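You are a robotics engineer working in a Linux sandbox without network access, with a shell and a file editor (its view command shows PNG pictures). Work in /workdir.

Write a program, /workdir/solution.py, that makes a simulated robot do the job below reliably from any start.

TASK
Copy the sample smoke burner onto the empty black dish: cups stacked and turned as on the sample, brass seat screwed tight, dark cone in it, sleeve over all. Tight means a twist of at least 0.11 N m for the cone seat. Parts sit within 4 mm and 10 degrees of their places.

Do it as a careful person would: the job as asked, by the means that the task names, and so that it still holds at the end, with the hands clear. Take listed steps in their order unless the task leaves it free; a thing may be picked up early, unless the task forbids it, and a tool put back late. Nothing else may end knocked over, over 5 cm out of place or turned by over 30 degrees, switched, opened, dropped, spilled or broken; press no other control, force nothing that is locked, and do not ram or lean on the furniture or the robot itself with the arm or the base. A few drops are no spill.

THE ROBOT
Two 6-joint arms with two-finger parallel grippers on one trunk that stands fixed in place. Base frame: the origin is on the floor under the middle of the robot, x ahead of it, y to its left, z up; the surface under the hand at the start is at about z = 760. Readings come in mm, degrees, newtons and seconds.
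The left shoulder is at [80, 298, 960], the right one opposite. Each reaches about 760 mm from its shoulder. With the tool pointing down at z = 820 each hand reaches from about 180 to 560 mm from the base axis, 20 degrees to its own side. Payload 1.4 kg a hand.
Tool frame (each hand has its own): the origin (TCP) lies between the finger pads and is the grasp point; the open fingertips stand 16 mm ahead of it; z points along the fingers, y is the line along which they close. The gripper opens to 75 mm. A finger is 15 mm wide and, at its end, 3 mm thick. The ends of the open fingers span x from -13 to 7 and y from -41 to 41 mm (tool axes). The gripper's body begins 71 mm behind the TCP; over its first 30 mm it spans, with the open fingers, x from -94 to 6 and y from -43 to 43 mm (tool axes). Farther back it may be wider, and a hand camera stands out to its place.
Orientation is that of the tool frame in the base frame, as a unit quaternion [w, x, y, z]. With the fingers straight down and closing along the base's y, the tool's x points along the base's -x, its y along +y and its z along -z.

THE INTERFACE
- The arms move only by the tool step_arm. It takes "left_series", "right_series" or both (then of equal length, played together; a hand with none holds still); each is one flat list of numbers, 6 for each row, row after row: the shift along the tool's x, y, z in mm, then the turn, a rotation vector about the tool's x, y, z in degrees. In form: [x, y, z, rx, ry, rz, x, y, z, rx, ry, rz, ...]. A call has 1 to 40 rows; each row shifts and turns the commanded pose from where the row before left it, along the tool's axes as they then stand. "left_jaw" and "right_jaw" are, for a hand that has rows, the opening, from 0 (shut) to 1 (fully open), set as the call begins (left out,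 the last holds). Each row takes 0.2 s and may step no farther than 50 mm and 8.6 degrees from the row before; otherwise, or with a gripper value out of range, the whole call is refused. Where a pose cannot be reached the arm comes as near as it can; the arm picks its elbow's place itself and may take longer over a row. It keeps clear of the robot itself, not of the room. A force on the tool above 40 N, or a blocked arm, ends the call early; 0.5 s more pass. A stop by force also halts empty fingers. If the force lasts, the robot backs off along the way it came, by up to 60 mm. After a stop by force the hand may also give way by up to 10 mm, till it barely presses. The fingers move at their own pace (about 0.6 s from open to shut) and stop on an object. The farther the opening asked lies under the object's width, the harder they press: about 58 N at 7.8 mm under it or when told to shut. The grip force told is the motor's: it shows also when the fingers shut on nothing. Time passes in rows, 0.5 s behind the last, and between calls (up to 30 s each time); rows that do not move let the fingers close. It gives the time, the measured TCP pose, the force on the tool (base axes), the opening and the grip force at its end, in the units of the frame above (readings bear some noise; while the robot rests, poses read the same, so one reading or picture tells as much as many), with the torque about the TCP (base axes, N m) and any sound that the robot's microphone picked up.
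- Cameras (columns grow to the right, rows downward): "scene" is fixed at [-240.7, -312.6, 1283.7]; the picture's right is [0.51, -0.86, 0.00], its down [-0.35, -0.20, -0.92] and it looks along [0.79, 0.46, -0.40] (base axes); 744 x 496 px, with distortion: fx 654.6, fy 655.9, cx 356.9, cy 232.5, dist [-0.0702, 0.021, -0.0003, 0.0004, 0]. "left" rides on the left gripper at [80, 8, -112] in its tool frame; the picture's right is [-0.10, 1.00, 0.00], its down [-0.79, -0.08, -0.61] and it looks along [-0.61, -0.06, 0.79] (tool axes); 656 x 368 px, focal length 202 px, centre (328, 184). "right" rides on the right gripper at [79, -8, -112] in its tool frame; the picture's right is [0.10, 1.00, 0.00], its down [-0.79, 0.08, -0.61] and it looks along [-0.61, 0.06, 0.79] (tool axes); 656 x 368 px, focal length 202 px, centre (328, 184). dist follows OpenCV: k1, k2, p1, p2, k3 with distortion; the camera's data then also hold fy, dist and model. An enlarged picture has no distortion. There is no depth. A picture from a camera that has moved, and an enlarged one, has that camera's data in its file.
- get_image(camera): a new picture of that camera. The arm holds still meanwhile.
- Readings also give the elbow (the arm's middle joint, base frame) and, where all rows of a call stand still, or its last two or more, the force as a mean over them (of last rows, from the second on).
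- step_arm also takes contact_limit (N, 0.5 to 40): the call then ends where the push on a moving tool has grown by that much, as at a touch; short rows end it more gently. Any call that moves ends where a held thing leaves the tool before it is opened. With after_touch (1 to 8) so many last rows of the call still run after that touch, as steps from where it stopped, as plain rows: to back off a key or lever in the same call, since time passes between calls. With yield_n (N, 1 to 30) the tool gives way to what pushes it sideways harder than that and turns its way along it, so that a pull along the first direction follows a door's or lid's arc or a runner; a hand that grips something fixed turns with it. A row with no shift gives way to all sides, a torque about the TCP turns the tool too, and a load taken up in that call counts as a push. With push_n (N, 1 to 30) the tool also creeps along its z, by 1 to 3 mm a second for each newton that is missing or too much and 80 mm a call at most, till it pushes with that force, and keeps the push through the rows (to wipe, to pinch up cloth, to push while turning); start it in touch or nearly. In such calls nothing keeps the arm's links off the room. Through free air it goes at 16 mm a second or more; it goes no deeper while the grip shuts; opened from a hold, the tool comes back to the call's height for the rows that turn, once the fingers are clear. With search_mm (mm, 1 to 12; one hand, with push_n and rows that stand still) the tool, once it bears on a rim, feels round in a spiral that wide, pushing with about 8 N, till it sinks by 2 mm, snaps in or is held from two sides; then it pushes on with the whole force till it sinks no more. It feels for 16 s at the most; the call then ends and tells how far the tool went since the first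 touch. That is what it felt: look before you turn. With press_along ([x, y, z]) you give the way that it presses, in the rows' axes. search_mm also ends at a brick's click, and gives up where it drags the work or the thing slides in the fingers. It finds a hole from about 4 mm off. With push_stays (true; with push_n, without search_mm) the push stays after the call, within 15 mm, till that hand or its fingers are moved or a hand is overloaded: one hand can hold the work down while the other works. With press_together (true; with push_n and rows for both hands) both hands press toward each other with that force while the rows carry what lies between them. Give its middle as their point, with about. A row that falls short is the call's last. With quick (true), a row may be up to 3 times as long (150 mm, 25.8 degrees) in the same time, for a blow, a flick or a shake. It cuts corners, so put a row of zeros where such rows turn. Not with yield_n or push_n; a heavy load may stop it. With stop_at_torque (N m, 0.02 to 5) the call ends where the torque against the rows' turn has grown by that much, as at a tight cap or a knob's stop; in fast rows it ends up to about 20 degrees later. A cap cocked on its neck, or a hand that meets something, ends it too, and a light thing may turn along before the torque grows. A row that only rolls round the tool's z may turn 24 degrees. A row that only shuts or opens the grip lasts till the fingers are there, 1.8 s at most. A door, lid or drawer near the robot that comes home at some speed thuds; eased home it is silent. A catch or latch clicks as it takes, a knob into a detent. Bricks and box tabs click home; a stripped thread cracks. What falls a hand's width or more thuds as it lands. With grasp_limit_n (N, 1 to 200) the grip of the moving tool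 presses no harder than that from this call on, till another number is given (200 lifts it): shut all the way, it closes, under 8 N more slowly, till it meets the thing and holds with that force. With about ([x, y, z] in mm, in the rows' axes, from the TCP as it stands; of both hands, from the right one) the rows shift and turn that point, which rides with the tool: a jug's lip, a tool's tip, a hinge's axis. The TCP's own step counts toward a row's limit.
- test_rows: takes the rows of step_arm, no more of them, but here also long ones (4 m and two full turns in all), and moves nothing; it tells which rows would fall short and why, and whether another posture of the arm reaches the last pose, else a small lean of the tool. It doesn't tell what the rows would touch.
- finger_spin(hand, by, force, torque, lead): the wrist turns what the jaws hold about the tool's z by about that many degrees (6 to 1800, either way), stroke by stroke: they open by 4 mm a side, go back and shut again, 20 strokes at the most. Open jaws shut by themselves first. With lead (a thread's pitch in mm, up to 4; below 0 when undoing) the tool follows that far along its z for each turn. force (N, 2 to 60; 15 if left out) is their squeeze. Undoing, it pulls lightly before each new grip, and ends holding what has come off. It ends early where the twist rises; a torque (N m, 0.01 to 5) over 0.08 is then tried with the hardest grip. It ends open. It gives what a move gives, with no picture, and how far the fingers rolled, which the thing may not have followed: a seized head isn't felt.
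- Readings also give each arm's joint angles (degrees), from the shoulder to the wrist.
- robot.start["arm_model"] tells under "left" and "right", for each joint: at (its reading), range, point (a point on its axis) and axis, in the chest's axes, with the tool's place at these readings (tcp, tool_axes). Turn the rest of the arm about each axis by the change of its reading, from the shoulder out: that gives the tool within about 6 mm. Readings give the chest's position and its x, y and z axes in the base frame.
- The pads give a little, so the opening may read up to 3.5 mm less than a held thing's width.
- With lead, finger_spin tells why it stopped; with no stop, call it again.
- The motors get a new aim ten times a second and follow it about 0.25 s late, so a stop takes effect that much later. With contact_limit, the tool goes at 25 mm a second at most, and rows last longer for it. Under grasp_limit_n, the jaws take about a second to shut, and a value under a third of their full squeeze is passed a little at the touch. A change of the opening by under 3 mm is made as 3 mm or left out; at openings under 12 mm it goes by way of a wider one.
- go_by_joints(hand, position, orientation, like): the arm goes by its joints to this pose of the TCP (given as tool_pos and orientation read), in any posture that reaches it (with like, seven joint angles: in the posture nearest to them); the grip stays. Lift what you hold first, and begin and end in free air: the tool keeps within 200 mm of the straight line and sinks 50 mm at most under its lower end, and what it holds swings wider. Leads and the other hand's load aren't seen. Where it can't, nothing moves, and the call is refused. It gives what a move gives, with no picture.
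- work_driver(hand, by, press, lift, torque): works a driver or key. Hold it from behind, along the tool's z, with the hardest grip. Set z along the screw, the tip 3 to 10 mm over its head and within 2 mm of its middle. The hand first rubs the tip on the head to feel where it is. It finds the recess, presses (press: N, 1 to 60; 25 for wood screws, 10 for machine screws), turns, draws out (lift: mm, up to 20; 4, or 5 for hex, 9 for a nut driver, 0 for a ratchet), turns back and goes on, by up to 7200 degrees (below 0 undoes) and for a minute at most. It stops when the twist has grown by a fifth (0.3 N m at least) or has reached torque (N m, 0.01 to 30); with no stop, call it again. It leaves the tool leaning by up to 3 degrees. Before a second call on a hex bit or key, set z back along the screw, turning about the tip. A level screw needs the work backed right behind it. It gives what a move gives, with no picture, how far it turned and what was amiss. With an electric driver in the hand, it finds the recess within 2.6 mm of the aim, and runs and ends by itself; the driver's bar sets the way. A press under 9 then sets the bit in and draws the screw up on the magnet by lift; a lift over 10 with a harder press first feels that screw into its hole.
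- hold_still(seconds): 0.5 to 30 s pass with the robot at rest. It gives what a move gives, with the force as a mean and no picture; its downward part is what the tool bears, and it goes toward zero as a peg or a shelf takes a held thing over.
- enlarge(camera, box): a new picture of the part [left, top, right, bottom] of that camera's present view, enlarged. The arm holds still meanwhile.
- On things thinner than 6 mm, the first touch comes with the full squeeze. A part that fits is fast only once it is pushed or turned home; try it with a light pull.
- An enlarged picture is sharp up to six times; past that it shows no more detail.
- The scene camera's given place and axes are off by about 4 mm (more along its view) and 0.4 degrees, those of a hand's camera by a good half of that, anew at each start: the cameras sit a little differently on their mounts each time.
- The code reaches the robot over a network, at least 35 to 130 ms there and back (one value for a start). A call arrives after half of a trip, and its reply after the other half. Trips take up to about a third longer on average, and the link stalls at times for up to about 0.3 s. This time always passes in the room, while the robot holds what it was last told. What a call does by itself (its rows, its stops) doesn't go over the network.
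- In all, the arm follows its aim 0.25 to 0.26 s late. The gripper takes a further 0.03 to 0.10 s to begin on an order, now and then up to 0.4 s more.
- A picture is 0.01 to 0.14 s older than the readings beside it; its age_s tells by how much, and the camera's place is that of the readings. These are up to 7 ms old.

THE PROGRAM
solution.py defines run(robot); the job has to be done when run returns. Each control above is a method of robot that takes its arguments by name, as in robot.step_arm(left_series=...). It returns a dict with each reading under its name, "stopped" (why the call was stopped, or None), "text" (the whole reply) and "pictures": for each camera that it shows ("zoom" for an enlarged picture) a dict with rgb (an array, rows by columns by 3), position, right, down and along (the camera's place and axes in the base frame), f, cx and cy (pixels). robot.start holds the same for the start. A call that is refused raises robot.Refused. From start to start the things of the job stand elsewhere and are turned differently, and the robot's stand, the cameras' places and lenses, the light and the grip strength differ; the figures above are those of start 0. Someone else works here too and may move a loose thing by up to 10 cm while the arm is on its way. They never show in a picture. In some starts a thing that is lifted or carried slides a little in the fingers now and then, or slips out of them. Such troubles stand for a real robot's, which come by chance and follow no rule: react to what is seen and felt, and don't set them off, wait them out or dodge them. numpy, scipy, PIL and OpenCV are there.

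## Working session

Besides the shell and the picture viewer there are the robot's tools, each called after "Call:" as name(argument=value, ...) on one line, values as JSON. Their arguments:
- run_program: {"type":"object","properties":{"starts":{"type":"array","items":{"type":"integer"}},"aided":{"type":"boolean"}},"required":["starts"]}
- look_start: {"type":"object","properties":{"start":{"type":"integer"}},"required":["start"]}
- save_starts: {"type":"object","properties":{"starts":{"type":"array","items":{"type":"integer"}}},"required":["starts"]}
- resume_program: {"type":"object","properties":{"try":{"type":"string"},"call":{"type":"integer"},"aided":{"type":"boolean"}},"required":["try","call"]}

Start 0 reads:
clock: 0.0
left_tool_pos: [287.5, 271.7, 1014.2]
left_orientation: [0.002, 0.0, 1.0, 0.002]
left_ft_force: [0.2, -0.4, -1.2]
left_torque: [-0.02, 0.0, 0.0]
left_finger_gap: 75.0
left_finger_force: 0.1
left_joint angles: [6.0, 0.4, 0.0, 96.4, 83.0, 90.2, 6.0]
left_elbow: [82.0, 298.0, 1224.0]
right_tool_pos: [397.0, -299.9, 882.6]
right_orientation: [-0.003, 0.0, 1.0, 0.004]
right_ft_force: [0.4, -0.1, 0.2]
right_torque: [0.0, 0.0, 0.04]
right_finger_gap: 75.0
right_finger_force: 0.0
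right_joint angles: [-0.2, 27.2, 0.0, 93.2, 59.9, 89.6, -0.1]
right_elbow: [201.1, -300.1, 1195.1]
chest position: [-0.1, -0.0, 959.8]
chest axes: [[1.0, 0.0, 0.0], [0.0, 1.0, 0.0], [0.0, 0.0, 1.0]]
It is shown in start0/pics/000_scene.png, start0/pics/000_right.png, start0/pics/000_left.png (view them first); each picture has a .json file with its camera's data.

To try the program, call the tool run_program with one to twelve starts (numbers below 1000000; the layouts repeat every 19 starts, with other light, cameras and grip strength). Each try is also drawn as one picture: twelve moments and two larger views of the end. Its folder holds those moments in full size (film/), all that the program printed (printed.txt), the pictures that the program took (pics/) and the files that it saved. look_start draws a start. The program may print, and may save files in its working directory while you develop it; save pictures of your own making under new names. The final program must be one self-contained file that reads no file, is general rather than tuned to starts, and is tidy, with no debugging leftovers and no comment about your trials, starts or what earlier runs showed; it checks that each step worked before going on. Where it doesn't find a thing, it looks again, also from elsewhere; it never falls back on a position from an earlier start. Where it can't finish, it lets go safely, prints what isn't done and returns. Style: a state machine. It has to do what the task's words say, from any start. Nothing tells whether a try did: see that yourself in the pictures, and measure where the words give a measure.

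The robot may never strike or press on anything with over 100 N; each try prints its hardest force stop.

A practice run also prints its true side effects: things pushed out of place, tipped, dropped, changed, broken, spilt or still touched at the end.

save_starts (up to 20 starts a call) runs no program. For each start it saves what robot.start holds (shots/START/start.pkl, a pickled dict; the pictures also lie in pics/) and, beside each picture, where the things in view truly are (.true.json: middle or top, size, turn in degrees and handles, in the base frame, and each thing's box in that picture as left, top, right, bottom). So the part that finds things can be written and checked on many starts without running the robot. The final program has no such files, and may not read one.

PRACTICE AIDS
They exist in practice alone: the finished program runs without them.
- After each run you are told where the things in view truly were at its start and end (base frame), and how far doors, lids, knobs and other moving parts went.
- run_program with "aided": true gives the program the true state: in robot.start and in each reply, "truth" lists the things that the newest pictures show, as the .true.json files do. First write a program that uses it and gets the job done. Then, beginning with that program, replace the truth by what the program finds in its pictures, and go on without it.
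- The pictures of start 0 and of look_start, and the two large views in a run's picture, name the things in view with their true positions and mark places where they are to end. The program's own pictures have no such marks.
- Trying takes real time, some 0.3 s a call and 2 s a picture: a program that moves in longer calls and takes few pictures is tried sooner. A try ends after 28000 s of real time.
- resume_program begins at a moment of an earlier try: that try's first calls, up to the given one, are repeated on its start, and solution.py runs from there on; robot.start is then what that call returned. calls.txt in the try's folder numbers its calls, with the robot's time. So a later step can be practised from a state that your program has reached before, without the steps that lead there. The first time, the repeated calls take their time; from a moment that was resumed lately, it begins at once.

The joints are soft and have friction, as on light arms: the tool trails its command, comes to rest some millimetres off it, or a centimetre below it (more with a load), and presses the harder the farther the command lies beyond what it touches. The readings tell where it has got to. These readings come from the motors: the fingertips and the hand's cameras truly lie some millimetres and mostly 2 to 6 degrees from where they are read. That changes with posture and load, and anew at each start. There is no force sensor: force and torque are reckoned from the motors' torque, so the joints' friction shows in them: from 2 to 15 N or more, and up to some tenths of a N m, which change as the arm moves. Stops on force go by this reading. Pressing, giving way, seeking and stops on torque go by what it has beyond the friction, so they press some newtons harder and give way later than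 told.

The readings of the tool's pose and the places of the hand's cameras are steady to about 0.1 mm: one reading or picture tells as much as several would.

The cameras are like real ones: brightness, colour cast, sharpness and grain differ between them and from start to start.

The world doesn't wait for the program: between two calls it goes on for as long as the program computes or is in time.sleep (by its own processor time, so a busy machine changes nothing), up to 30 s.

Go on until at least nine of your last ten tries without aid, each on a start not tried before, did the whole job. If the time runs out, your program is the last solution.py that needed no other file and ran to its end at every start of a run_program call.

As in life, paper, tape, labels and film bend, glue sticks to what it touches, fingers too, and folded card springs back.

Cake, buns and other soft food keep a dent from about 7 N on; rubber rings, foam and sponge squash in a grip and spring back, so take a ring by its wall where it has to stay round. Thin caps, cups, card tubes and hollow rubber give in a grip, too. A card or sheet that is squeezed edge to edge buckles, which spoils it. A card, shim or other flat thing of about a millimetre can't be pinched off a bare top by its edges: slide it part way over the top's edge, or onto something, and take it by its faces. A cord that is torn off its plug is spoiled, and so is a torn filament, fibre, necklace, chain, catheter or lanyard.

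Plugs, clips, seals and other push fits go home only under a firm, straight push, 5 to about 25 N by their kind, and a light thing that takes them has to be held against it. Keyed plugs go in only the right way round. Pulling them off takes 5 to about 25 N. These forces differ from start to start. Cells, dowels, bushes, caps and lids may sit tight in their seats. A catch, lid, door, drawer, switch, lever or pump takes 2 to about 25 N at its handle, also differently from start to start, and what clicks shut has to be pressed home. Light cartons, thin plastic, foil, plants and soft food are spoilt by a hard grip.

```bash
cd /workdir; ls -laR . | head -50; cat start0/pics/*.json; nproc; free -g; python3 -c "import cv2, scipy, numpy; print(cv2.__version__, scipy.__version__, numpy.__version__)"
```

```text
.:
total 16
drwxr-xr-x  4 agent agent 4096 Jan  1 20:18 .
drwxr-xr-x 22 root  root  4096 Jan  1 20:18 ..
drwxr-xr-x  2 agent agent 4096 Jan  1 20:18 pics
drwxr-xr-x  3 agent agent 4096 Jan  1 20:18 start0

./pics:
total 8
drwxr-xr-x 2 agent agent 4096 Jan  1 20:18 .
drwxr-xr-x 4 agent agent 4096 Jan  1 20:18 ..

./start0:
total 12
drwxr-xr-x 3 agent agent 4096 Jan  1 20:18 .
drwxr-xr-x 4 agent agent 4096 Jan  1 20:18 ..
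drwxr-xr-x 2 agent agent 4096 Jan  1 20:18 pics

./start0/pics:
total 1404
drwxr-xr-x 2 agent agent   4096 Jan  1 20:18 .
drwxr-xr-x 3 agent agent   4096 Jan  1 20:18 ..
-rw-r--r-- 1 agent agent    196 Jan  1  1970 000_left.json
-rw-r--r-- 1 agent agent 404768 Jan  1  1970 000_left.png
-rw-r--r-- 1 agent agent    196 Jan  1  1970 000_right.json
-rw-r--r-- 1 agent agent 415958 Jan  1  1970 000_right.png
-rw-r--r-- 1 agent agent    276 Jan  1  1970 000_scene.json
-rw-r--r-- 1 agent agent 593798 Jan  1  1970 000_scene.png
{"position": [207.6, 279.3, 1126.6], "right": [0.0975, 0.9952, 0.0025], "down": [0.7847, -0.0785, 0.6149], "along": [0.6122, -0.058, -0.7886], "f": 202.5, "cx": 328.0, "cy": 184.0, "age_s": 0.039}{"position": [318.5, -307.9, 996.0], "right": [-0.0968, 0.9953, 0.0069], "down": [0.7902, 0.0727, 0.6085], "along": [0.6052, 0.0644, -0.7936], "f": 202.5, "cx": 328.0, "cy": 184.0, "age_s": 0.031}{"position": [-240.7, -312.6, 1283.7], "right": [0.5057, -0.8627, 0.0], "down": [-0.3471, -0.2035, -0.9155], "along": [0.7898, 0.4629, -0.4024], "f": 654.6, "cx": 356.9, "cy": 232.5, "fy": 655.9, "dist": [-0.0702, 0.021, -0.0003, 0.0004, 0], "model": "radial", "age_s": 0.077}2
               total        used        free      shared  buff/cache   available
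Mem:               3           0           3           0           0           3
Swap:              0           0           0
4.12.0 1.16.1 2.3.5
```

View /workdir/start0/pics/000_scene.png

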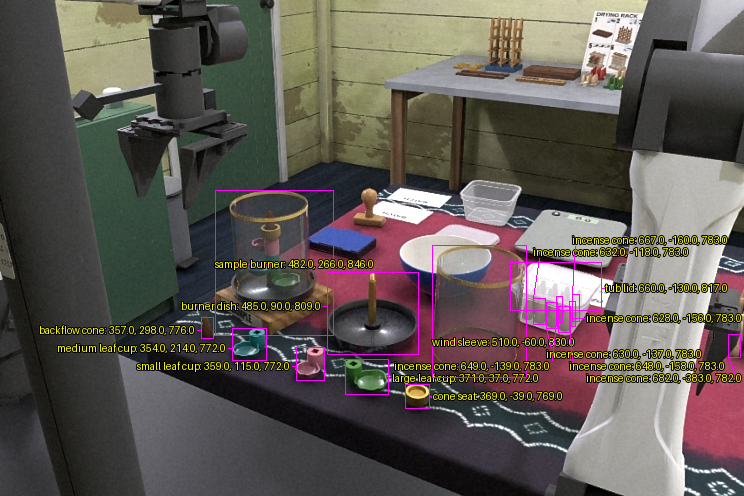

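View /workdir/start0/pics/000_right.png

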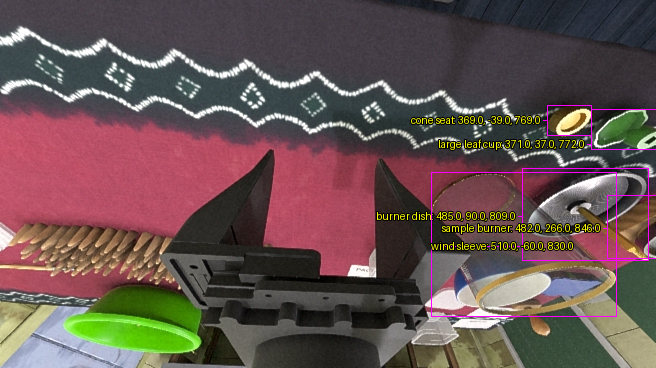

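View /workdir/start0/pics/000_left.png

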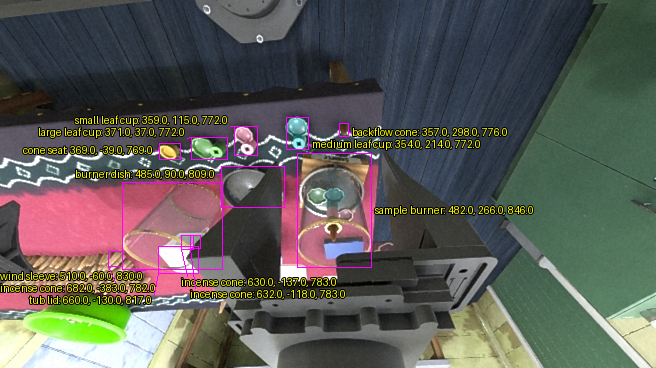

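Call:
save_starts(starts=[0,1,2,3,4,5,6,7,8,9,10,11,12,13,14,15,16,17,18])

```text
shots/0: start.pkl, pics/000_scene.true.json, pics/000_right.true.json, pics/000_left.true.json
shots/1: start.pkl, pics/000_scene.true.json, pics/000_right.true.json, pics/000_left.true.json
shots/2: start.pkl, pics/000_scene.true.json, pics/000_right.true.json, pics/000_left.true.json
shots/3: start.pkl, pics/000_scene.true.json, pics/000_right.true.json, pics/000_left.true.json
shots/4: start.pkl, pics/000_scene.true.json, pics/000_right.true.json, pics/000_left.true.json
shots/5: start.pkl, pics/000_scene.true.json, pics/000_right.true.json, pics/000_left.true.json
shots/6: start.pkl, pics/000_scene.true.json, pics/000_right.true.json, pics/000_left.true.json
shots/7: start.pkl, pics/000_scene.true.json, pics/000_right.true.json, pics/000_left.true.json
shots/8: start.pkl, pics/000_scene.true.json, pics/000_right.true.json, pics/000_left.true.json
shots/9: start.pkl, pics/000_scene.true.json, pics/000_right.true.json, pics/000_left.true.json
shots/10: start.pkl, pics/000_scene.true.json, pics/000_right.true.json, pics/000_left.true.json
shots/11: start.pkl, pics/000_scene.true.json, pics/000_right.true.json, pics/000_left.true.json
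shots/12: start.pkl, pics/000_scene.true.json, pics/000_right.true.json, pics/000_left.true.json
shots/13: start.pkl, pics/000_scene.true.json, pics/000_right.true.json, pics/000_left.true.json
shots/14: start.pkl, pics/000_scene.true.json, pics/000_right.true.json, pics/000_left.true.json
shots/15: start.pkl, pics/000_scene.true.json, pics/000_right.true.json, pics/000_left.true.json
shots/16: start.pkl, pics/000_scene.true.json, pics/000_right.true.json, pics/000_left.true.json
shots/17: start.pkl, pics/000_scene.true.json, pics/000_right.true.json, pics/000_left.true.json
shots/18: start.pkl, pics/000_scene.true.json, pics/000_right.true.json, pics/000_left.true.json
```

```bash
cd /workdir; ls shots/0/pics; cat shots/0/pics/000_scene.true.json; echo; python3 -c "
import pickle
d=pickle.load(open('shots/0/start.pkl','rb'))
for k,v in d.items():
    if k=='pictures':
        for c,p in v.items(): print(c,{a:(b if a!='rgb' else b.shape) for a,b in p.items()})
    else: print(k,':',v)
"
```

```text
000_left.json
000_left.png
000_left.true.json
000_right.json
000_right.png
000_right.true.json
000_scene.json
000_scene.png
000_scene.true.json
{"time_s": 0.0, "things": [{"name": "burner dish", "centre": [485.0, 90.0, 809.0], "size": [134.0, 134.0, 99.0], "yaw": -92.0, "tilt": 0, "foot_top_z": [760.0, 859.0], "box": [327, 272, 418, 354]}, {"name": "large leaf cup", "centre": [371.0, 37.0, 772.0], "size": [62.0, 44.0, 24.0], "yaw": -99.0, "tilt": 0, "foot_top_z": [760.0, 784.0], "box": [345, 359, 388, 394]}, {"name": "medium leaf cup", "centre": [354.0, 214.0, 772.0], "size": [56.0, 38.0, 24.0], "yaw": 179.0, "tilt": 0, "foot_top_z": [760.0, 784.0], "box": [232, 328, 266, 360]}, {"name": "small leaf cup", "centre": [359.0, 115.0, 772.0], "size": [50.0, 32.0, 24.0], "yaw": -174.0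, "tilt": 0, "foot_top_z": [760.0, 784.0], "box": [296, 347, 324, 380]}, {"name": "backflow cone", "centre": [357.0, 298.0, 776.0], "size": [17.0, 17.0, 32.0], "yaw": -98.0, "tilt": 0, "foot_top_z": [760.0, 791.0], "box": [201, 317, 213, 338]}, {"name": "wind sleeve", "centre": [510.0, -60.0, 830.0], "size": [116.0, 116.0, 140.0], "yaw": 90.0, "tilt": 0, "foot_top_z": [760.0, 900.0], "box": [432, 245, 526, 377]}, {"name": "cone seat", "centre": [369.0, -39.0, 769.0], "size": [29.0, 29.0, 19.0], "yaw": -44.0, "tilt": 0, "foot_top_z": [760.0, 779.0], "box": [405, 384, 429, 408]}, {"name": "sample burner", "centre": [482.0, 266.0, 846.0], "size": [134.0, 135.0, 172.0], "yaw": -103.0, "tilt": 0, "foot_top_z": [760.0, 932.0], "box": [215, 190, 333, 335]}, {"name": "incense cone", "centre": [628.0, -156.0, 783.0], "size": [18.0, 17.0, 39.0], "yaw": -150.0, "tilt": 0, "foot_top_z": [763.0, 802.0], "box": [558, 306, 570, 332]}, {"name": "incense cone", "centre": [630.0, -137.0, 783.0], "size": [18.0, 17.0, 39.0], "yaw": -110.0, "tilt": 0, "foot_top_z": [763.0, 802.0], "box": [546, 302, 557, 328]}, {"name": "incense cone", "centre": [648.0, -158.0, 783.0], "size": [18.0, 17.0, 39.0], "yaw": 50.0, "tilt": 0, "foot_top_z": [763.0, 802.0], "box": [569, 301, 575, 326]}, {"name": "incense cone", "centre": [632.0, -118.0, 783.0], "size": [18.0, 17.0, 39.0], "yaw": -70.0, "tilt": 0, "foot_top_z": [763.0, 802.0], "box": [533, 298, 545, 324]}, {"name": "incense cone", "centre": [682.0, -383.0, 782.0], "size": [18.0, 17.0, 43.0], "yaw": 30.0, "tilt": 0, "foot_top_z": [760.0, 803.0], "box": [728, 334, 740, 357]}, {"name": "incense cone", "centre": [649.0, -139.0, 783.0], "size": [18.0, 17.0, 39.0], "yaw": 90.0, "tilt": 0, "foot_top_z": [763.0, 802.0], "box": [556, 296, 562, 322]}, {"name":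 "tub lid", "centre": [660.0, -130.0, 817.0], "size": [115.0, 115.0, 7.0], "yaw": 85.0, "tilt": 0, "foot_top_z": [814.0, 821.0], "box": [510, 262, 601, 310]}, {"name": "incense cone", "centre": [667.0, -160.0, 783.0], "size": [18.0, 17.0, 39.0], "yaw": -110.0, "tilt": 0, "foot_top_z": [763.0, 802.0], "box": [572, 294, 579, 321]}]}
stopped : None
text : clock: 0.0
left_tool_pos: [287.5, 271.7, 1014.2]
left_orientation: [0.002, 0.0, 1.0, 0.002]
left_ft_force: [0.2, -0.4, -1.2]
left_torque: [-0.02, 0.0, 0.0]
left_finger_gap: 75.0
left_finger_force: 0.1
left_joint angles: [6.0, 0.4, 0.0, 96.4, 83.0, 90.2, 6.0]
left_elbow: [82.0, 298.0, 1224.0]
right_tool_pos: [397.0, -299.9, 882.6]
right_orientation: [-0.003, 0.0, 1.0, 0.004]
right_ft_force: [0.4, -0.1, 0.2]
right_torque: [0.0, 0.0, 0.04]
right_finger_gap: 75.0
right_finger_force: 0.0
right_joint angles: [-0.2, 27.2, 0.0, 93.2, 59.9, 89.6, -0.1]
right_elbow: [201.1, -300.1, 1195.1]
chest position: [-0.1, -0.0, 959.8]
chest axes: [[1.0, 0.0, 0.0], [0.0, 1.0, 0.0], [0.0, 0.0, 1.0]]
clock : 0.0
left_tool_pos : [287.5, 271.7, 1014.2]
left_orientation : [0.002, 0.0, 1.0, 0.002]
left_ft_force : [0.2, -0.4, -1.2]
left_torque : [-0.02, 0.0, 0.0]
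left_finger_gap : 75.0
left_finger_force : 0.1
left_joint angles : [6.0, 0.4, 0.0, 96.4, 83.0, 90.2, 6.0]
left_elbow : [82.0, 298.0, 1224.0]
right_tool_pos : [397.0, -299.9, 882.6]
right_orientation : [-0.003, 0.0, 1.0, 0.004]
right_ft_force : [0.4, -0.1, 0.2]
right_torque : [0.0, 0.0, 0.04]
right_finger_gap : 75.0
right_finger_force : 0.0
right_joint angles : [-0.2, 27.2, 0.0, 93.2, 59.9, 89.6, -0.1]
right_elbow : [201.1, -300.1, 1195.1]
chest position : [-0.1, -0.0, 959.8]
chest axes : [[1.0, 0.0, 0.0], [0.0, 1.0, 0.0], [0.0, 0.0, 1.0]]
scene {'position': array([-240.7, -312.6, 1283.7]), 'right': array([ 0.5057, -0.8627,  0.    ]), 'down': array([-0.3471, -0.2035, -0.9155]), 'along': array([ 0.7898,  0.4629, -0.4024]), 'f': 654.6, 'cx': 356.9, 'cy': 232.5, 'fy': 655.9, 'dist': array([-0.0702,  0.021 , -0.0003,  0.0004,  0.    ]), 'model': 'radial', 'age_s': 0.077, 'rgb': (496, 744, 3)}
right {'position': array([ 318.5, -307.9,  996. ]), 'right': array([-0.0968,  0.9953,  0.0069]), 'down': array([0.7902, 0.0727, 0.6085]), 'along': array([ 0.6052,  0.0644, -0.7936]), 'f': 202.5, 'cx': 328.0, 'cy': 184.0, 'age_s': 0.031, 'rgb': (368, 656, 3)}
left {'position': array([ 207.6,  279.3, 1126.6]), 'right': array([0.0975, 0.9952, 0.0025]), 'down': array([ 0.7847, -0.0785,  0.6149]), 'along': array([ 0.6122, -0.058 , -0.7886]), 'f': 202.5, 'cx': 328.0, 'cy': 184.0, 'age_s': 0.039, 'rgb': (368, 656, 3)}
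arm_model : {'left': {'at': [6.05, 0.42, 0.0, 96.4, 83.04, 90.2, 6.04], 'range': [[-148.0, 173.0], [-88.0, 118.0], [0.0, 0.0], [2.0, 175.0], [-88.0, 88.0], [2.0, 178.0], [-118.0, 118.0]], 'point': [[60.0, 300.0, -40.9], [79.9, 297.9, 0.0], [79.9, 297.9, 0.0], [81.8, 297.7, 264.0], [330.8, 271.3, 294.5], [370.3, 267.1, 220.6], [331.1, 271.4, 185.2]], 'axis': [[0.0, 0.0, -1.0], [0.1054, 0.9944, 0.0], [0.0, 0.0, 0.0], [0.1054, 0.9944, 0.0], [0.1054, 0.9944, 0.0], [0.9944, -0.1054, 0.0024], [-0.0028, -0.0032, 1.0]], 'slides': [False, False, False, False, False, False, False], 'tcp': [287.5, 271.8, 54.1], 'tool_axes': [[-1.0, 0.0002, -0.0028], [0.0002, 1.0, 0.0032], [0.0028, 0.0032, -1.0]]}, 'right': {'at': [-0.16, 27.22, 0.0, 93.18, 59.95, 89.58, -0.11], 'range': [[-148.0, 173.0], [-88.0, 118.0], [0.0, 0.0], [2.0, 175.0], [-88.0, 88.0], [2.0, 178.0], [-118.0, 118.0]], 'point': [[60.0, -300.0, -40.9], [80.0, -300.0, 0.0], [80.0, -300.0, 0.0], [200.8, -300.4, 234.8], [442.4, -301.0, 162.6], [481.5, -301.2, 88.3], [441.8, -300.8, 53.3]], 'axis': [[0.0, 0.0, 1.0], [0.0027, 1.0, 0.0], [0.0, 0.0, 0.0], [0.0027, 1.0, 0.0], [0.0027, 1.0, 0.0], [-1.0, 0.0027, 0.006], [-0.006, 0.0073, -1.0]], 'slides': [False, False, False, False, False, False, False], 'tcp': [397.0, -299.8, -77.5], 'tool_axes': [[-1.0, 0.0008, 0.006], [0.0008, 1.0, 0.0073], [-0.006, 0.0073, -1.0]]}}
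```

```bash
cd /workdir; python3 -c "
import json,pickle
for s in range(19):
    T={}
    for c in ['scene','left','right']:
        for t in json.load(open(f'shots/{s}/pics/000_{c}.true.json'))['things']:
            if 'incense' in t['name']: continue
            T.setdefault(t['name'],(t,[]))[1].append(c[0])
    d=pickle.load(open(f'shots/{s}/start.pkl','rb'))
    print(s,d['left_tool_pos'],d['right_tool_pos'],d['pictures']['scene']['position'],d['pictures']['scene']['along'],d['pictures']['scene']['f'],d['pictures']['left']['f'], d['chest position'])
    for n,(t,c) in sorted(T.items()): print('   ',n,t['centre'],t['size'],t['yaw'],t['tilt'],t['foot_top_z'],''.join(c), {k:v for k,v in t.items() if k not in ('name','centre','size','yaw','tilt','foot_top_z','box')})
"
```

```text
0 [287.5, 271.7, 1014.2] [397.0, -299.9, 882.6] [-240.7 -312.6 1283.7] [ 0.7898  0.4629 -0.4024] 654.6 202.5 [-0.1, -0.0, 959.8]
    backflow cone [357.0, 298.0, 776.0] [17.0, 17.0, 32.0] -98.0 0 [760.0, 791.0] slr {}
    burner dish [485.0, 90.0, 809.0] [134.0, 134.0, 99.0] -92.0 0 [760.0, 859.0] slr {}
    cone seat [369.0, -39.0, 769.0] [29.0, 29.0, 19.0] -44.0 0 [760.0, 779.0] slr {}
    large leaf cup [371.0, 37.0, 772.0] [62.0, 44.0, 24.0] -99.0 0 [760.0, 784.0] slr {}
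    medium leaf cup [354.0, 214.0, 772.0] [56.0, 38.0, 24.0] 179.0 0 [760.0, 784.0] slr {}
    sample burner [482.0, 266.0, 846.0] [134.0, 135.0, 172.0] -103.0 0 [760.0, 932.0] slr {}
    small leaf cup [359.0, 115.0, 772.0] [50.0, 32.0, 24.0] -174.0 0 [760.0, 784.0] slr {}
    tub lid [660.0, -130.0, 817.0] [115.0, 115.0, 7.0] 85.0 0 [814.0, 821.0] slr {}
    wind sleeve [510.0, -60.0, 830.0] [116.0, 116.0, 140.0] 90.0 0 [760.0, 900.0] slr {}
1 [279.3, 183.4, 1013.6] [285.0, -429.1, 1010.5] [1169.8 -489.  1172.3] [-0.8695  0.4309 -0.2414] 654.6 202.5 [0.2, 0.1, 960.0]
    backflow cone [417.0, 99.0, 776.0] [17.0, 17.0, 32.0] -29.0 0 [760.0, 791.0] slr {}
    burner dish [528.0, 47.0, 809.0] [134.0, 134.0, 99.0] -89.0 0 [760.0, 859.0] slr {}
    cone seat [413.0, -86.0, 769.0] [29.0, 29.0, 19.0] 23.0 0 [760.0, 779.0] slr {}
    large leaf cup [408.0, -172.0, 772.0] [62.0, 44.0, 24.0] 129.0 0 [760.0, 784.0] slr {}
    medium leaf cup [386.0, 264.0, 772.0] [56.0, 38.0, 24.0] 92.0 0 [760.0, 784.0] slr {}
    sample burner [571.0, 218.0, 846.0] [134.0, 135.0, 172.0] -86.0 0 [760.0, 932.0] slr {}
    small leaf cup [440.0, 164.0, 772.0] [50.0, 32.0, 24.0] 68.0 0 [760.0, 784.0] slr {}
    wind sleeve [544.0, -126.0, 830.0] [116.0, 116.0, 140.0] 98.0 0 [760.0, 900.0] slr {}
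2 [261.7, 74.8, 1014.5] [249.5, -479.7, 1012.8] [1104.9 -405.5 1273.2] [-0.8813  0.2563 -0.3969] 654.6 202.5 [-0.0, 0.0, 960.0]
    backflow cone [400.0, 78.0, 776.0] [17.0, 17.0, 32.0] 88.0 0 [760.0, 791.0] slr {}
    broken cone [599.0, -91.0, 781.0] [18.0, 17.0, 25.0] 140.0 0 [768.0, 793.0] slr {}
    burner dish [438.0, -63.0, 809.0] [134.0, 134.0, 99.0] -84.0 0 [760.0, 859.0] slr {}
    cone seat [475.0, -191.0, 769.0] [29.0, 29.0, 19.0] -161.0 0 [760.0, 779.0] slr {}
    large leaf cup [352.0, -227.0, 772.0] [62.0, 44.0, 24.0] -99.0 0 [760.0, 784.0] slr {}
    medium leaf cup [334.0, 76.0, 772.0] [56.0, 38.0, 24.0] 136.0 0 [760.0, 784.0] slr {}
    reject bowl [605.0, -100.0, 794.0] [150.0, 148.0, 68.0] 90.0 0 [760.0, 828.0] slr {}
    sample burner [496.0, 131.0, 846.0] [134.0, 135.0, 172.0] -94.0 0 [760.0, 932.0] slr {}
    small leaf cup [355.0, -383.0, 772.0] [50.0, 32.0, 24.0] -109.0 0 [760.0, 784.0] slr {}
    wind sleeve [465.0, -307.0, 830.0] [116.0, 116.0, 140.0] 95.0 0 [760.0, 900.0] slr {}
3 [262.0, 460.5, 1012.9] [301.6, -148.8, 1015.8] [1281.9 -729.3 1399.2] [-0.7411  0.543  -0.3949] 654.6 202.5 [-0.3, -0.2, 960.1]
    backflow cone [384.0, -30.0, 776.0] [17.0, 17.0, 32.0] 142.0 0 [760.0, 791.0] slr {}
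    burner dish [493.0, -22.0, 809.0] [134.0, 134.0, 99.0] -84.0 0 [760.0, 859.0] slr {}
    cone seat [380.0, -110.0, 769.0] [29.0, 29.0, 19.0] -34.0 0 [760.0, 779.0] slr {}
    large leaf cup [377.0, -210.0, 772.0] [62.0, 44.0, 24.0] 2.0 0 [760.0, 784.0] slr {}
    medium leaf cup [415.0, 181.0, 772.0] [56.0, 38.0, 24.0] -85.0 0 [760.0, 784.0] slr {}
    reject bowl [655.0, -50.0, 794.0] [150.0, 148.0, 68.0] 90.0 0 [760.0, 828.0] slr {}
    small leaf cup [371.0, 75.0, 772.0] [50.0, 32.0, 24.0] 139.0 0 [760.0, 784.0] slr {}
    tub lid [660.0, -230.0, 817.0] [115.0, 115.0, 7.0] 85.0 0 [814.0, 821.0] slr {}
    wind sleeve [520.0, -244.0, 830.0] [116.0, 116.0, 140.0] 0.0 0 [760.0, 900.0] slr {}
4 [294.7, 157.9, 1013.7] [277.8, -442.5, 1011.7] [1195.  -317.8 1168.9] [-0.945   0.2064 -0.2538] 654.6 202.5 [-0.0, 0.0, 960.2]
    backflow cone [362.0, 91.0, 776.0] [17.0, 17.0, 32.0] -145.0 0 [760.0, 791.0] slr {}
    burner dish [500.0, -2.0, 809.0] [134.0, 134.0, 99.0] -90.0 0 [760.0, 859.0] slr {}
    cone seat [381.0, -37.0, 769.0] [29.0, 29.0, 19.0] -105.0 0 [760.0, 779.0] slr {}
    large leaf cup [383.0, -143.0, 772.0] [62.0, 44.0, 24.0] -47.0 0 [760.0, 784.0] slr {}
    medium leaf cup [365.0, 167.0, 772.0] [56.0, 38.0, 24.0] 12.0 0 [760.0, 784.0] slr {}
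    sample burner [508.0, 170.0, 846.0] [134.0, 135.0, 172.0] -89.0 0 [760.0, 932.0] slr {}
    small leaf cup [383.0, 31.0, 772.0] [50.0, 32.0, 24.0] -39.0 0 [760.0, 784.0] slr {}
    wind sleeve [503.0, -186.0, 830.0] [116.0, 116.0, 140.0] 88.0 0 [760.0, 900.0] slr {}
5 [287.4, 421.6, 1012.6] [313.9, -238.9, 1013.5] [1181.  -535.7 1306.5] [-0.8235  0.3882 -0.4136] 654.6 202.5 [-0.1, -0.0, 960.0]
    backflow cone [437.0, -21.0, 776.0] [17.0, 17.0, 32.0] 143.0 0 [760.0, 791.0] slr {}
    burner dish [540.0, -118.0, 809.0] [134.0, 134.0, 99.0] -95.0 0 [760.0, 859.0] slr {}
    cone seat [432.0, -265.0, 769.0] [29.0, 29.0, 19.0] -153.0 0 [760.0, 779.0] slr {}
    large leaf cup [421.0, -187.0, 772.0] [62.0, 44.0, 24.0] -178.0 0 [760.0, 784.0] slr {}
    medium leaf cup [417.0, 67.0, 772.0] [56.0, 38.0, 24.0] -41.0 0 [760.0, 784.0] slr {}
    sample burner [555.0, 65.0, 846.0] [134.0, 135.0, 172.0] -79.0 0 [760.0, 932.0] slr {}
    small leaf cup [419.0, -95.0, 772.0] [50.0, 32.0, 24.0] 168.0 0 [760.0, 784.0] slr {}
    wind sleeve [547.0, -306.0, 830.0] [116.0, 116.0, 140.0] 81.0 0 [760.0, 900.0] slr {}
6 [306.1, 133.2, 1014.3] [253.4, -103.5, 1013.1] [ 934.8 -530.8 1248.7] [-0.7559  0.53   -0.3844] 654.6 202.5 [-0.0, 0.0, 960.0]
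    backflow cone [264.0, -2.0, 776.0] [17.0, 17.0, 32.0] 80.0 0 [760.0, 791.0] slr {}
    broken cone [599.0, -91.0, 781.0] [18.0, 17.0, 25.0] 140.0 0 [768.0, 793.0] ssllrr {}
    burner dish [428.0, -79.0, 809.0] [134.0, 134.0, 99.0] -88.0 0 [760.0, 859.0] slr {}
    cone seat [314.0, 2.0, 769.0] [29.0, 29.0, 19.0] -116.0 0 [760.0, 779.0] slr {}
    ink pad [666.0, 135.0, 768.0] [110.0, 72.0, 16.0] 90.0 0 [760.0, 776.0] slr {}Traceback (most recent call last):
  File "<string>", line 11, in <module>
    for n,(t,c) in sorted(T.items()): print('   ',n,t['centre'],t['size'],t['yaw'],t['tilt'],t['foot_top_z'],''.join(c), {k:v for k,v in t.items() if k not in ('name','centre','size','yaw','tilt','foot_top_z','box')})
                                                                ~^^^^^^^^
KeyError: 'size'
```

```bash
cd /workdir; mkdir -p v; python3 -c "
import cv2,numpy as np
for k,rng in enumerate([range(0,6),range(6,12),range(12,18)]):
    ims=[]
    for s in rng:
        im=cv2.imread(f'shots/{s}/pics/000_scene.png'); cv2.putText(im,str(s),(10,30),0,1,(0,255,255),2); ims.append(im)
    cv2.imwrite(f'v/m{k}.png',np.vstack([np.hstack(ims[i:i+2]) for i in (0,2,4)]))
"
```

```text
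(no output)
```

```bash
cd /workdir; python3 -c "
import json,pickle
K=['backflow cone','burner dish','cone seat','large leaf cup','medium leaf cup','small leaf cup','sample burner','wind sleeve']
oth=set()
for s in range(19):
    T={}
    for c in ['scene','left','right']:
        for t in json.load(open(f'shots/{s}/pics/000_{c}.true.json'))['things']:
            if t['name'] not in K: oth.add(t['name']); continue
            T.setdefault(t['name'],(t,[]))[1].append(c[0])
    d=pickle.load(open(f'shots/{s}/start.pkl','rb'))
    print(s,d['left_tool_pos'],d['right_tool_pos'],d['pictures']['scene']['position'])
    print('    ',' | '.join('%s %d,%d,%d %d %s'%(n.split()[0][:4],*t['centre'][:2],t['foot_top_z'][0],t['yaw'],'' if len(c)==3 else ''.join(c)) for n,(t,c) in sorted(T.items())))
print(oth)
"
```

```text
0 [287.5, 271.7, 1014.2] [397.0, -299.9, 882.6] [-240.7 -312.6 1283.7]
     back 357,298,760 -98  | burn 485,90,760 -92  | cone 369,-39,760 -44  | larg 371,37,760 -99  | medi 354,214,760 179  | samp 482,266,760 -103  | smal 359,115,760 -174  | wind 510,-60,760 90 
1 [279.3, 183.4, 1013.6] [285.0, -429.1, 1010.5] [1169.8 -489.  1172.3]
     back 417,99,760 -29  | burn 528,47,760 -89  | cone 413,-86,760 23  | larg 408,-172,760 129  | medi 386,264,760 92  | samp 571,218,760 -86  | smal 440,164,760 68  | wind 544,-126,760 98 
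2 [261.7, 74.8, 1014.5] [249.5, -479.7, 1012.8] [1104.9 -405.5 1273.2]
     back 400,78,760 88  | burn 438,-63,760 -84  | cone 475,-191,760 -161  | larg 352,-227,760 -99  | medi 334,76,760 136  | samp 496,131,760 -94  | smal 355,-383,760 -109  | wind 465,-307,760 95 
3 [262.0, 460.5, 1012.9] [301.6, -148.8, 1015.8] [1281.9 -729.3 1399.2]
     back 384,-30,760 142  | burn 493,-22,760 -84  | cone 380,-110,760 -34  | larg 377,-210,760 2  | medi 415,181,760 -85  | smal 371,75,760 139  | wind 520,-244,760 0 
4 [294.7, 157.9, 1013.7] [277.8, -442.5, 1011.7] [1195.  -317.8 1168.9]
     back 362,91,760 -145  | burn 500,-2,760 -90  | cone 381,-37,760 -105  | larg 383,-143,760 -47  | medi 365,167,760 12  | samp 508,170,760 -89  | smal 383,31,760 -39  | wind 503,-186,760 88 
5 [287.4, 421.6, 1012.6] [313.9, -238.9, 1013.5] [1181.  -535.7 1306.5]
     back 437,-21,760 143  | burn 540,-118,760 -95  | cone 432,-265,760 -153  | larg 421,-187,760 -178  | medi 417,67,760 -41  | samp 555,65,760 -79  | smal 419,-95,760 168  | wind 547,-306,760 81 
6 [306.1, 133.2, 1014.3] [253.4, -103.5, 1013.1] [ 934.8 -530.8 1248.7]
     back 264,-2,760 80  | burn 428,-79,760 -88  | cone 314,2,760 -116  | larg 303,-76,760 -114  | medi 294,95,760 -137  | samp 418,108,760 -93  | smal 280,-169,760 78  | wind 401,-252,760 -28 
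7 [277.2, 188.6, 1014.0] [280.4, -439.1, 1011.1] [1074.  -433.9 1258.9]
     back 266,66,760 -125  | burn 436,-39,760 -92  | cone 329,79,760 90  | larg 321,-56,760 -84  | medi 340,145,760 -177  | samp 494,167,760 -92  | smal 316,21,760 -90  | wind 423,-214,760 -58 
8 [251.9, 105.8, 1014.2] [251.6, -104.7, 1013.6] [ 992.2 -521.9 1261.2]
     back 363,170,760 -10  | burn 442,-2,760 -88  | cone 323,-157,760 -1  | larg 303,-61,760 44  | medi 331,117,760 -12  | samp 472,164,760 -86  | smal 306,42,760 -79  | wind 450,-157,760 87 
9 [293.2, 389.8, 1014.0] [397.3, -301.9, 882.8] [ 988.  -329.8 1262.2]
     back 203,187,760 -42  | burn 381,112,760 -92  | cone 287,-7,760 -15  | larg 252,54,760 8  | medi 271,296,760 -118  | smal 271,206,760 65  | wind 379,-117,760 -2 
10 [254.6, 98.7, 1014.1] [252.5, -471.3, 1009.9] [1060.3 -388.4 1303.8]
     back 436,-136,760 75  | burn 400,-2,760 -90  | cone 350,-120,760 141  | larg 275,-142,760 131  | medi 251,167,760 69  | samp 433,174,760 -92  | smal 210,-47,760 153  | wind 413,-240,760 10 
11 [321.3, 229.7, 1013.9] [290.3, -420.6, 1010.9] [1019.8 -523.6 1270.3]
     back 321,166,760 -33  | burn 394,34,760 -92  | cone 283,-149,760 -47  | larg 240,-68,760 -7  | medi 262,246,760 -94  | samp 456,209,760 -79  | smal 254,117,760 -167  | wind 390,-123,760 -12 
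12 [265.6, 65.8, 1015.4] [302.9, -142.6, 1013.3] [ 654.3 -372.  1737.8]
     back 329,-50,760 -132  | burn 449,1,760 -89  | cone 310,-231,760 -168  | larg 318,-121,760 10  | medi 293,143,760 -68  | samp 485,157,760 -89  | smal 301,20,760 -124  | wind 446,-167,760 98 
13 [284.6, 169.1, 1013.8] [278.9, -435.9, 1010.8] [1191.1 -336.6 1101.7]
     back 307,77,760 31  | burn 450,48,760 -90  | cone 308,-134,760 -9  | larg 305,-5,760 -168  | medi 315,190,760 -144  | samp 475,201,760 -88  | smal 413,-269,760 -92  | wind 454,-113,760 93 
14 [269.0, 52.2, 1014.3] [309.1, -241.4, 1015.0] [1082.3 -899.1 1392.3]
     back 388,-179,760 -131  | burn 378,-53,760 -94  | cone 259,-139,760 120  | larg 245,57,760 -15  | medi 299,142,760 -109  | samp 420,122,760 -97  | smal 259,-21,760 -41  | wind 408,-332,760 -174 
15 [273.2, 446.7, 1012.1] [285.2, -176.2, 1013.0] [1120.9 -990.2 1442.1]
     back 354,-228,760 170  | burn 485,-25,760 -99  | cone 347,-83,760 -157  | larg 346,-9,760 77  | medi 360,206,760 -133  | smal 428,131,760 30  | wind 484,-238,760 -102 
16 [262.9, 75.2, 1014.2] [320.1, -232.1, 1013.6] [1049.9 -565.4 1236.2]
     back 266,20,760 -143  | burn 400,-52,760 -90  | cone 356,-297,760 -83  | larg 226,-125,760 -88  | medi 280,118,760 -126  | samp 414,106,760 -86  | smal 277,-42,760 -90  | wind 330,-201,760 -89 
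17 [302.4, 141.1, 1013.7] [296.8, -147.0, 1013.4] [1028.9 -602.8 1314.2]
     back 457,-63,760 53  | burn 430,43,760 -86  | cone 346,-243,760 -146  | larg 300,-46,760 -74  | medi 337,225,760 33  | samp 458,217,760 -92  | smal 289,84,760 -96  | wind 458,-194,760 -178 
18 [315.1, 243.0, 1013.8] [397.3, -298.1, 882.7] [-306.  -327.1 1257.9]
     back 291,330,760 -151  | burn 435,86,760 -100  | cone 353,-34,760 -179  | larg 309,-125,760 118  | medi 264,195,760 37  | samp 454,274,760 -96  | smal 323,30,760 86  | wind 453,-157,760 -159 
{'incense cone', 'reject bowl', 'ink pad lid', 'tub lid', 'broken cone', 'ink pad'}
```

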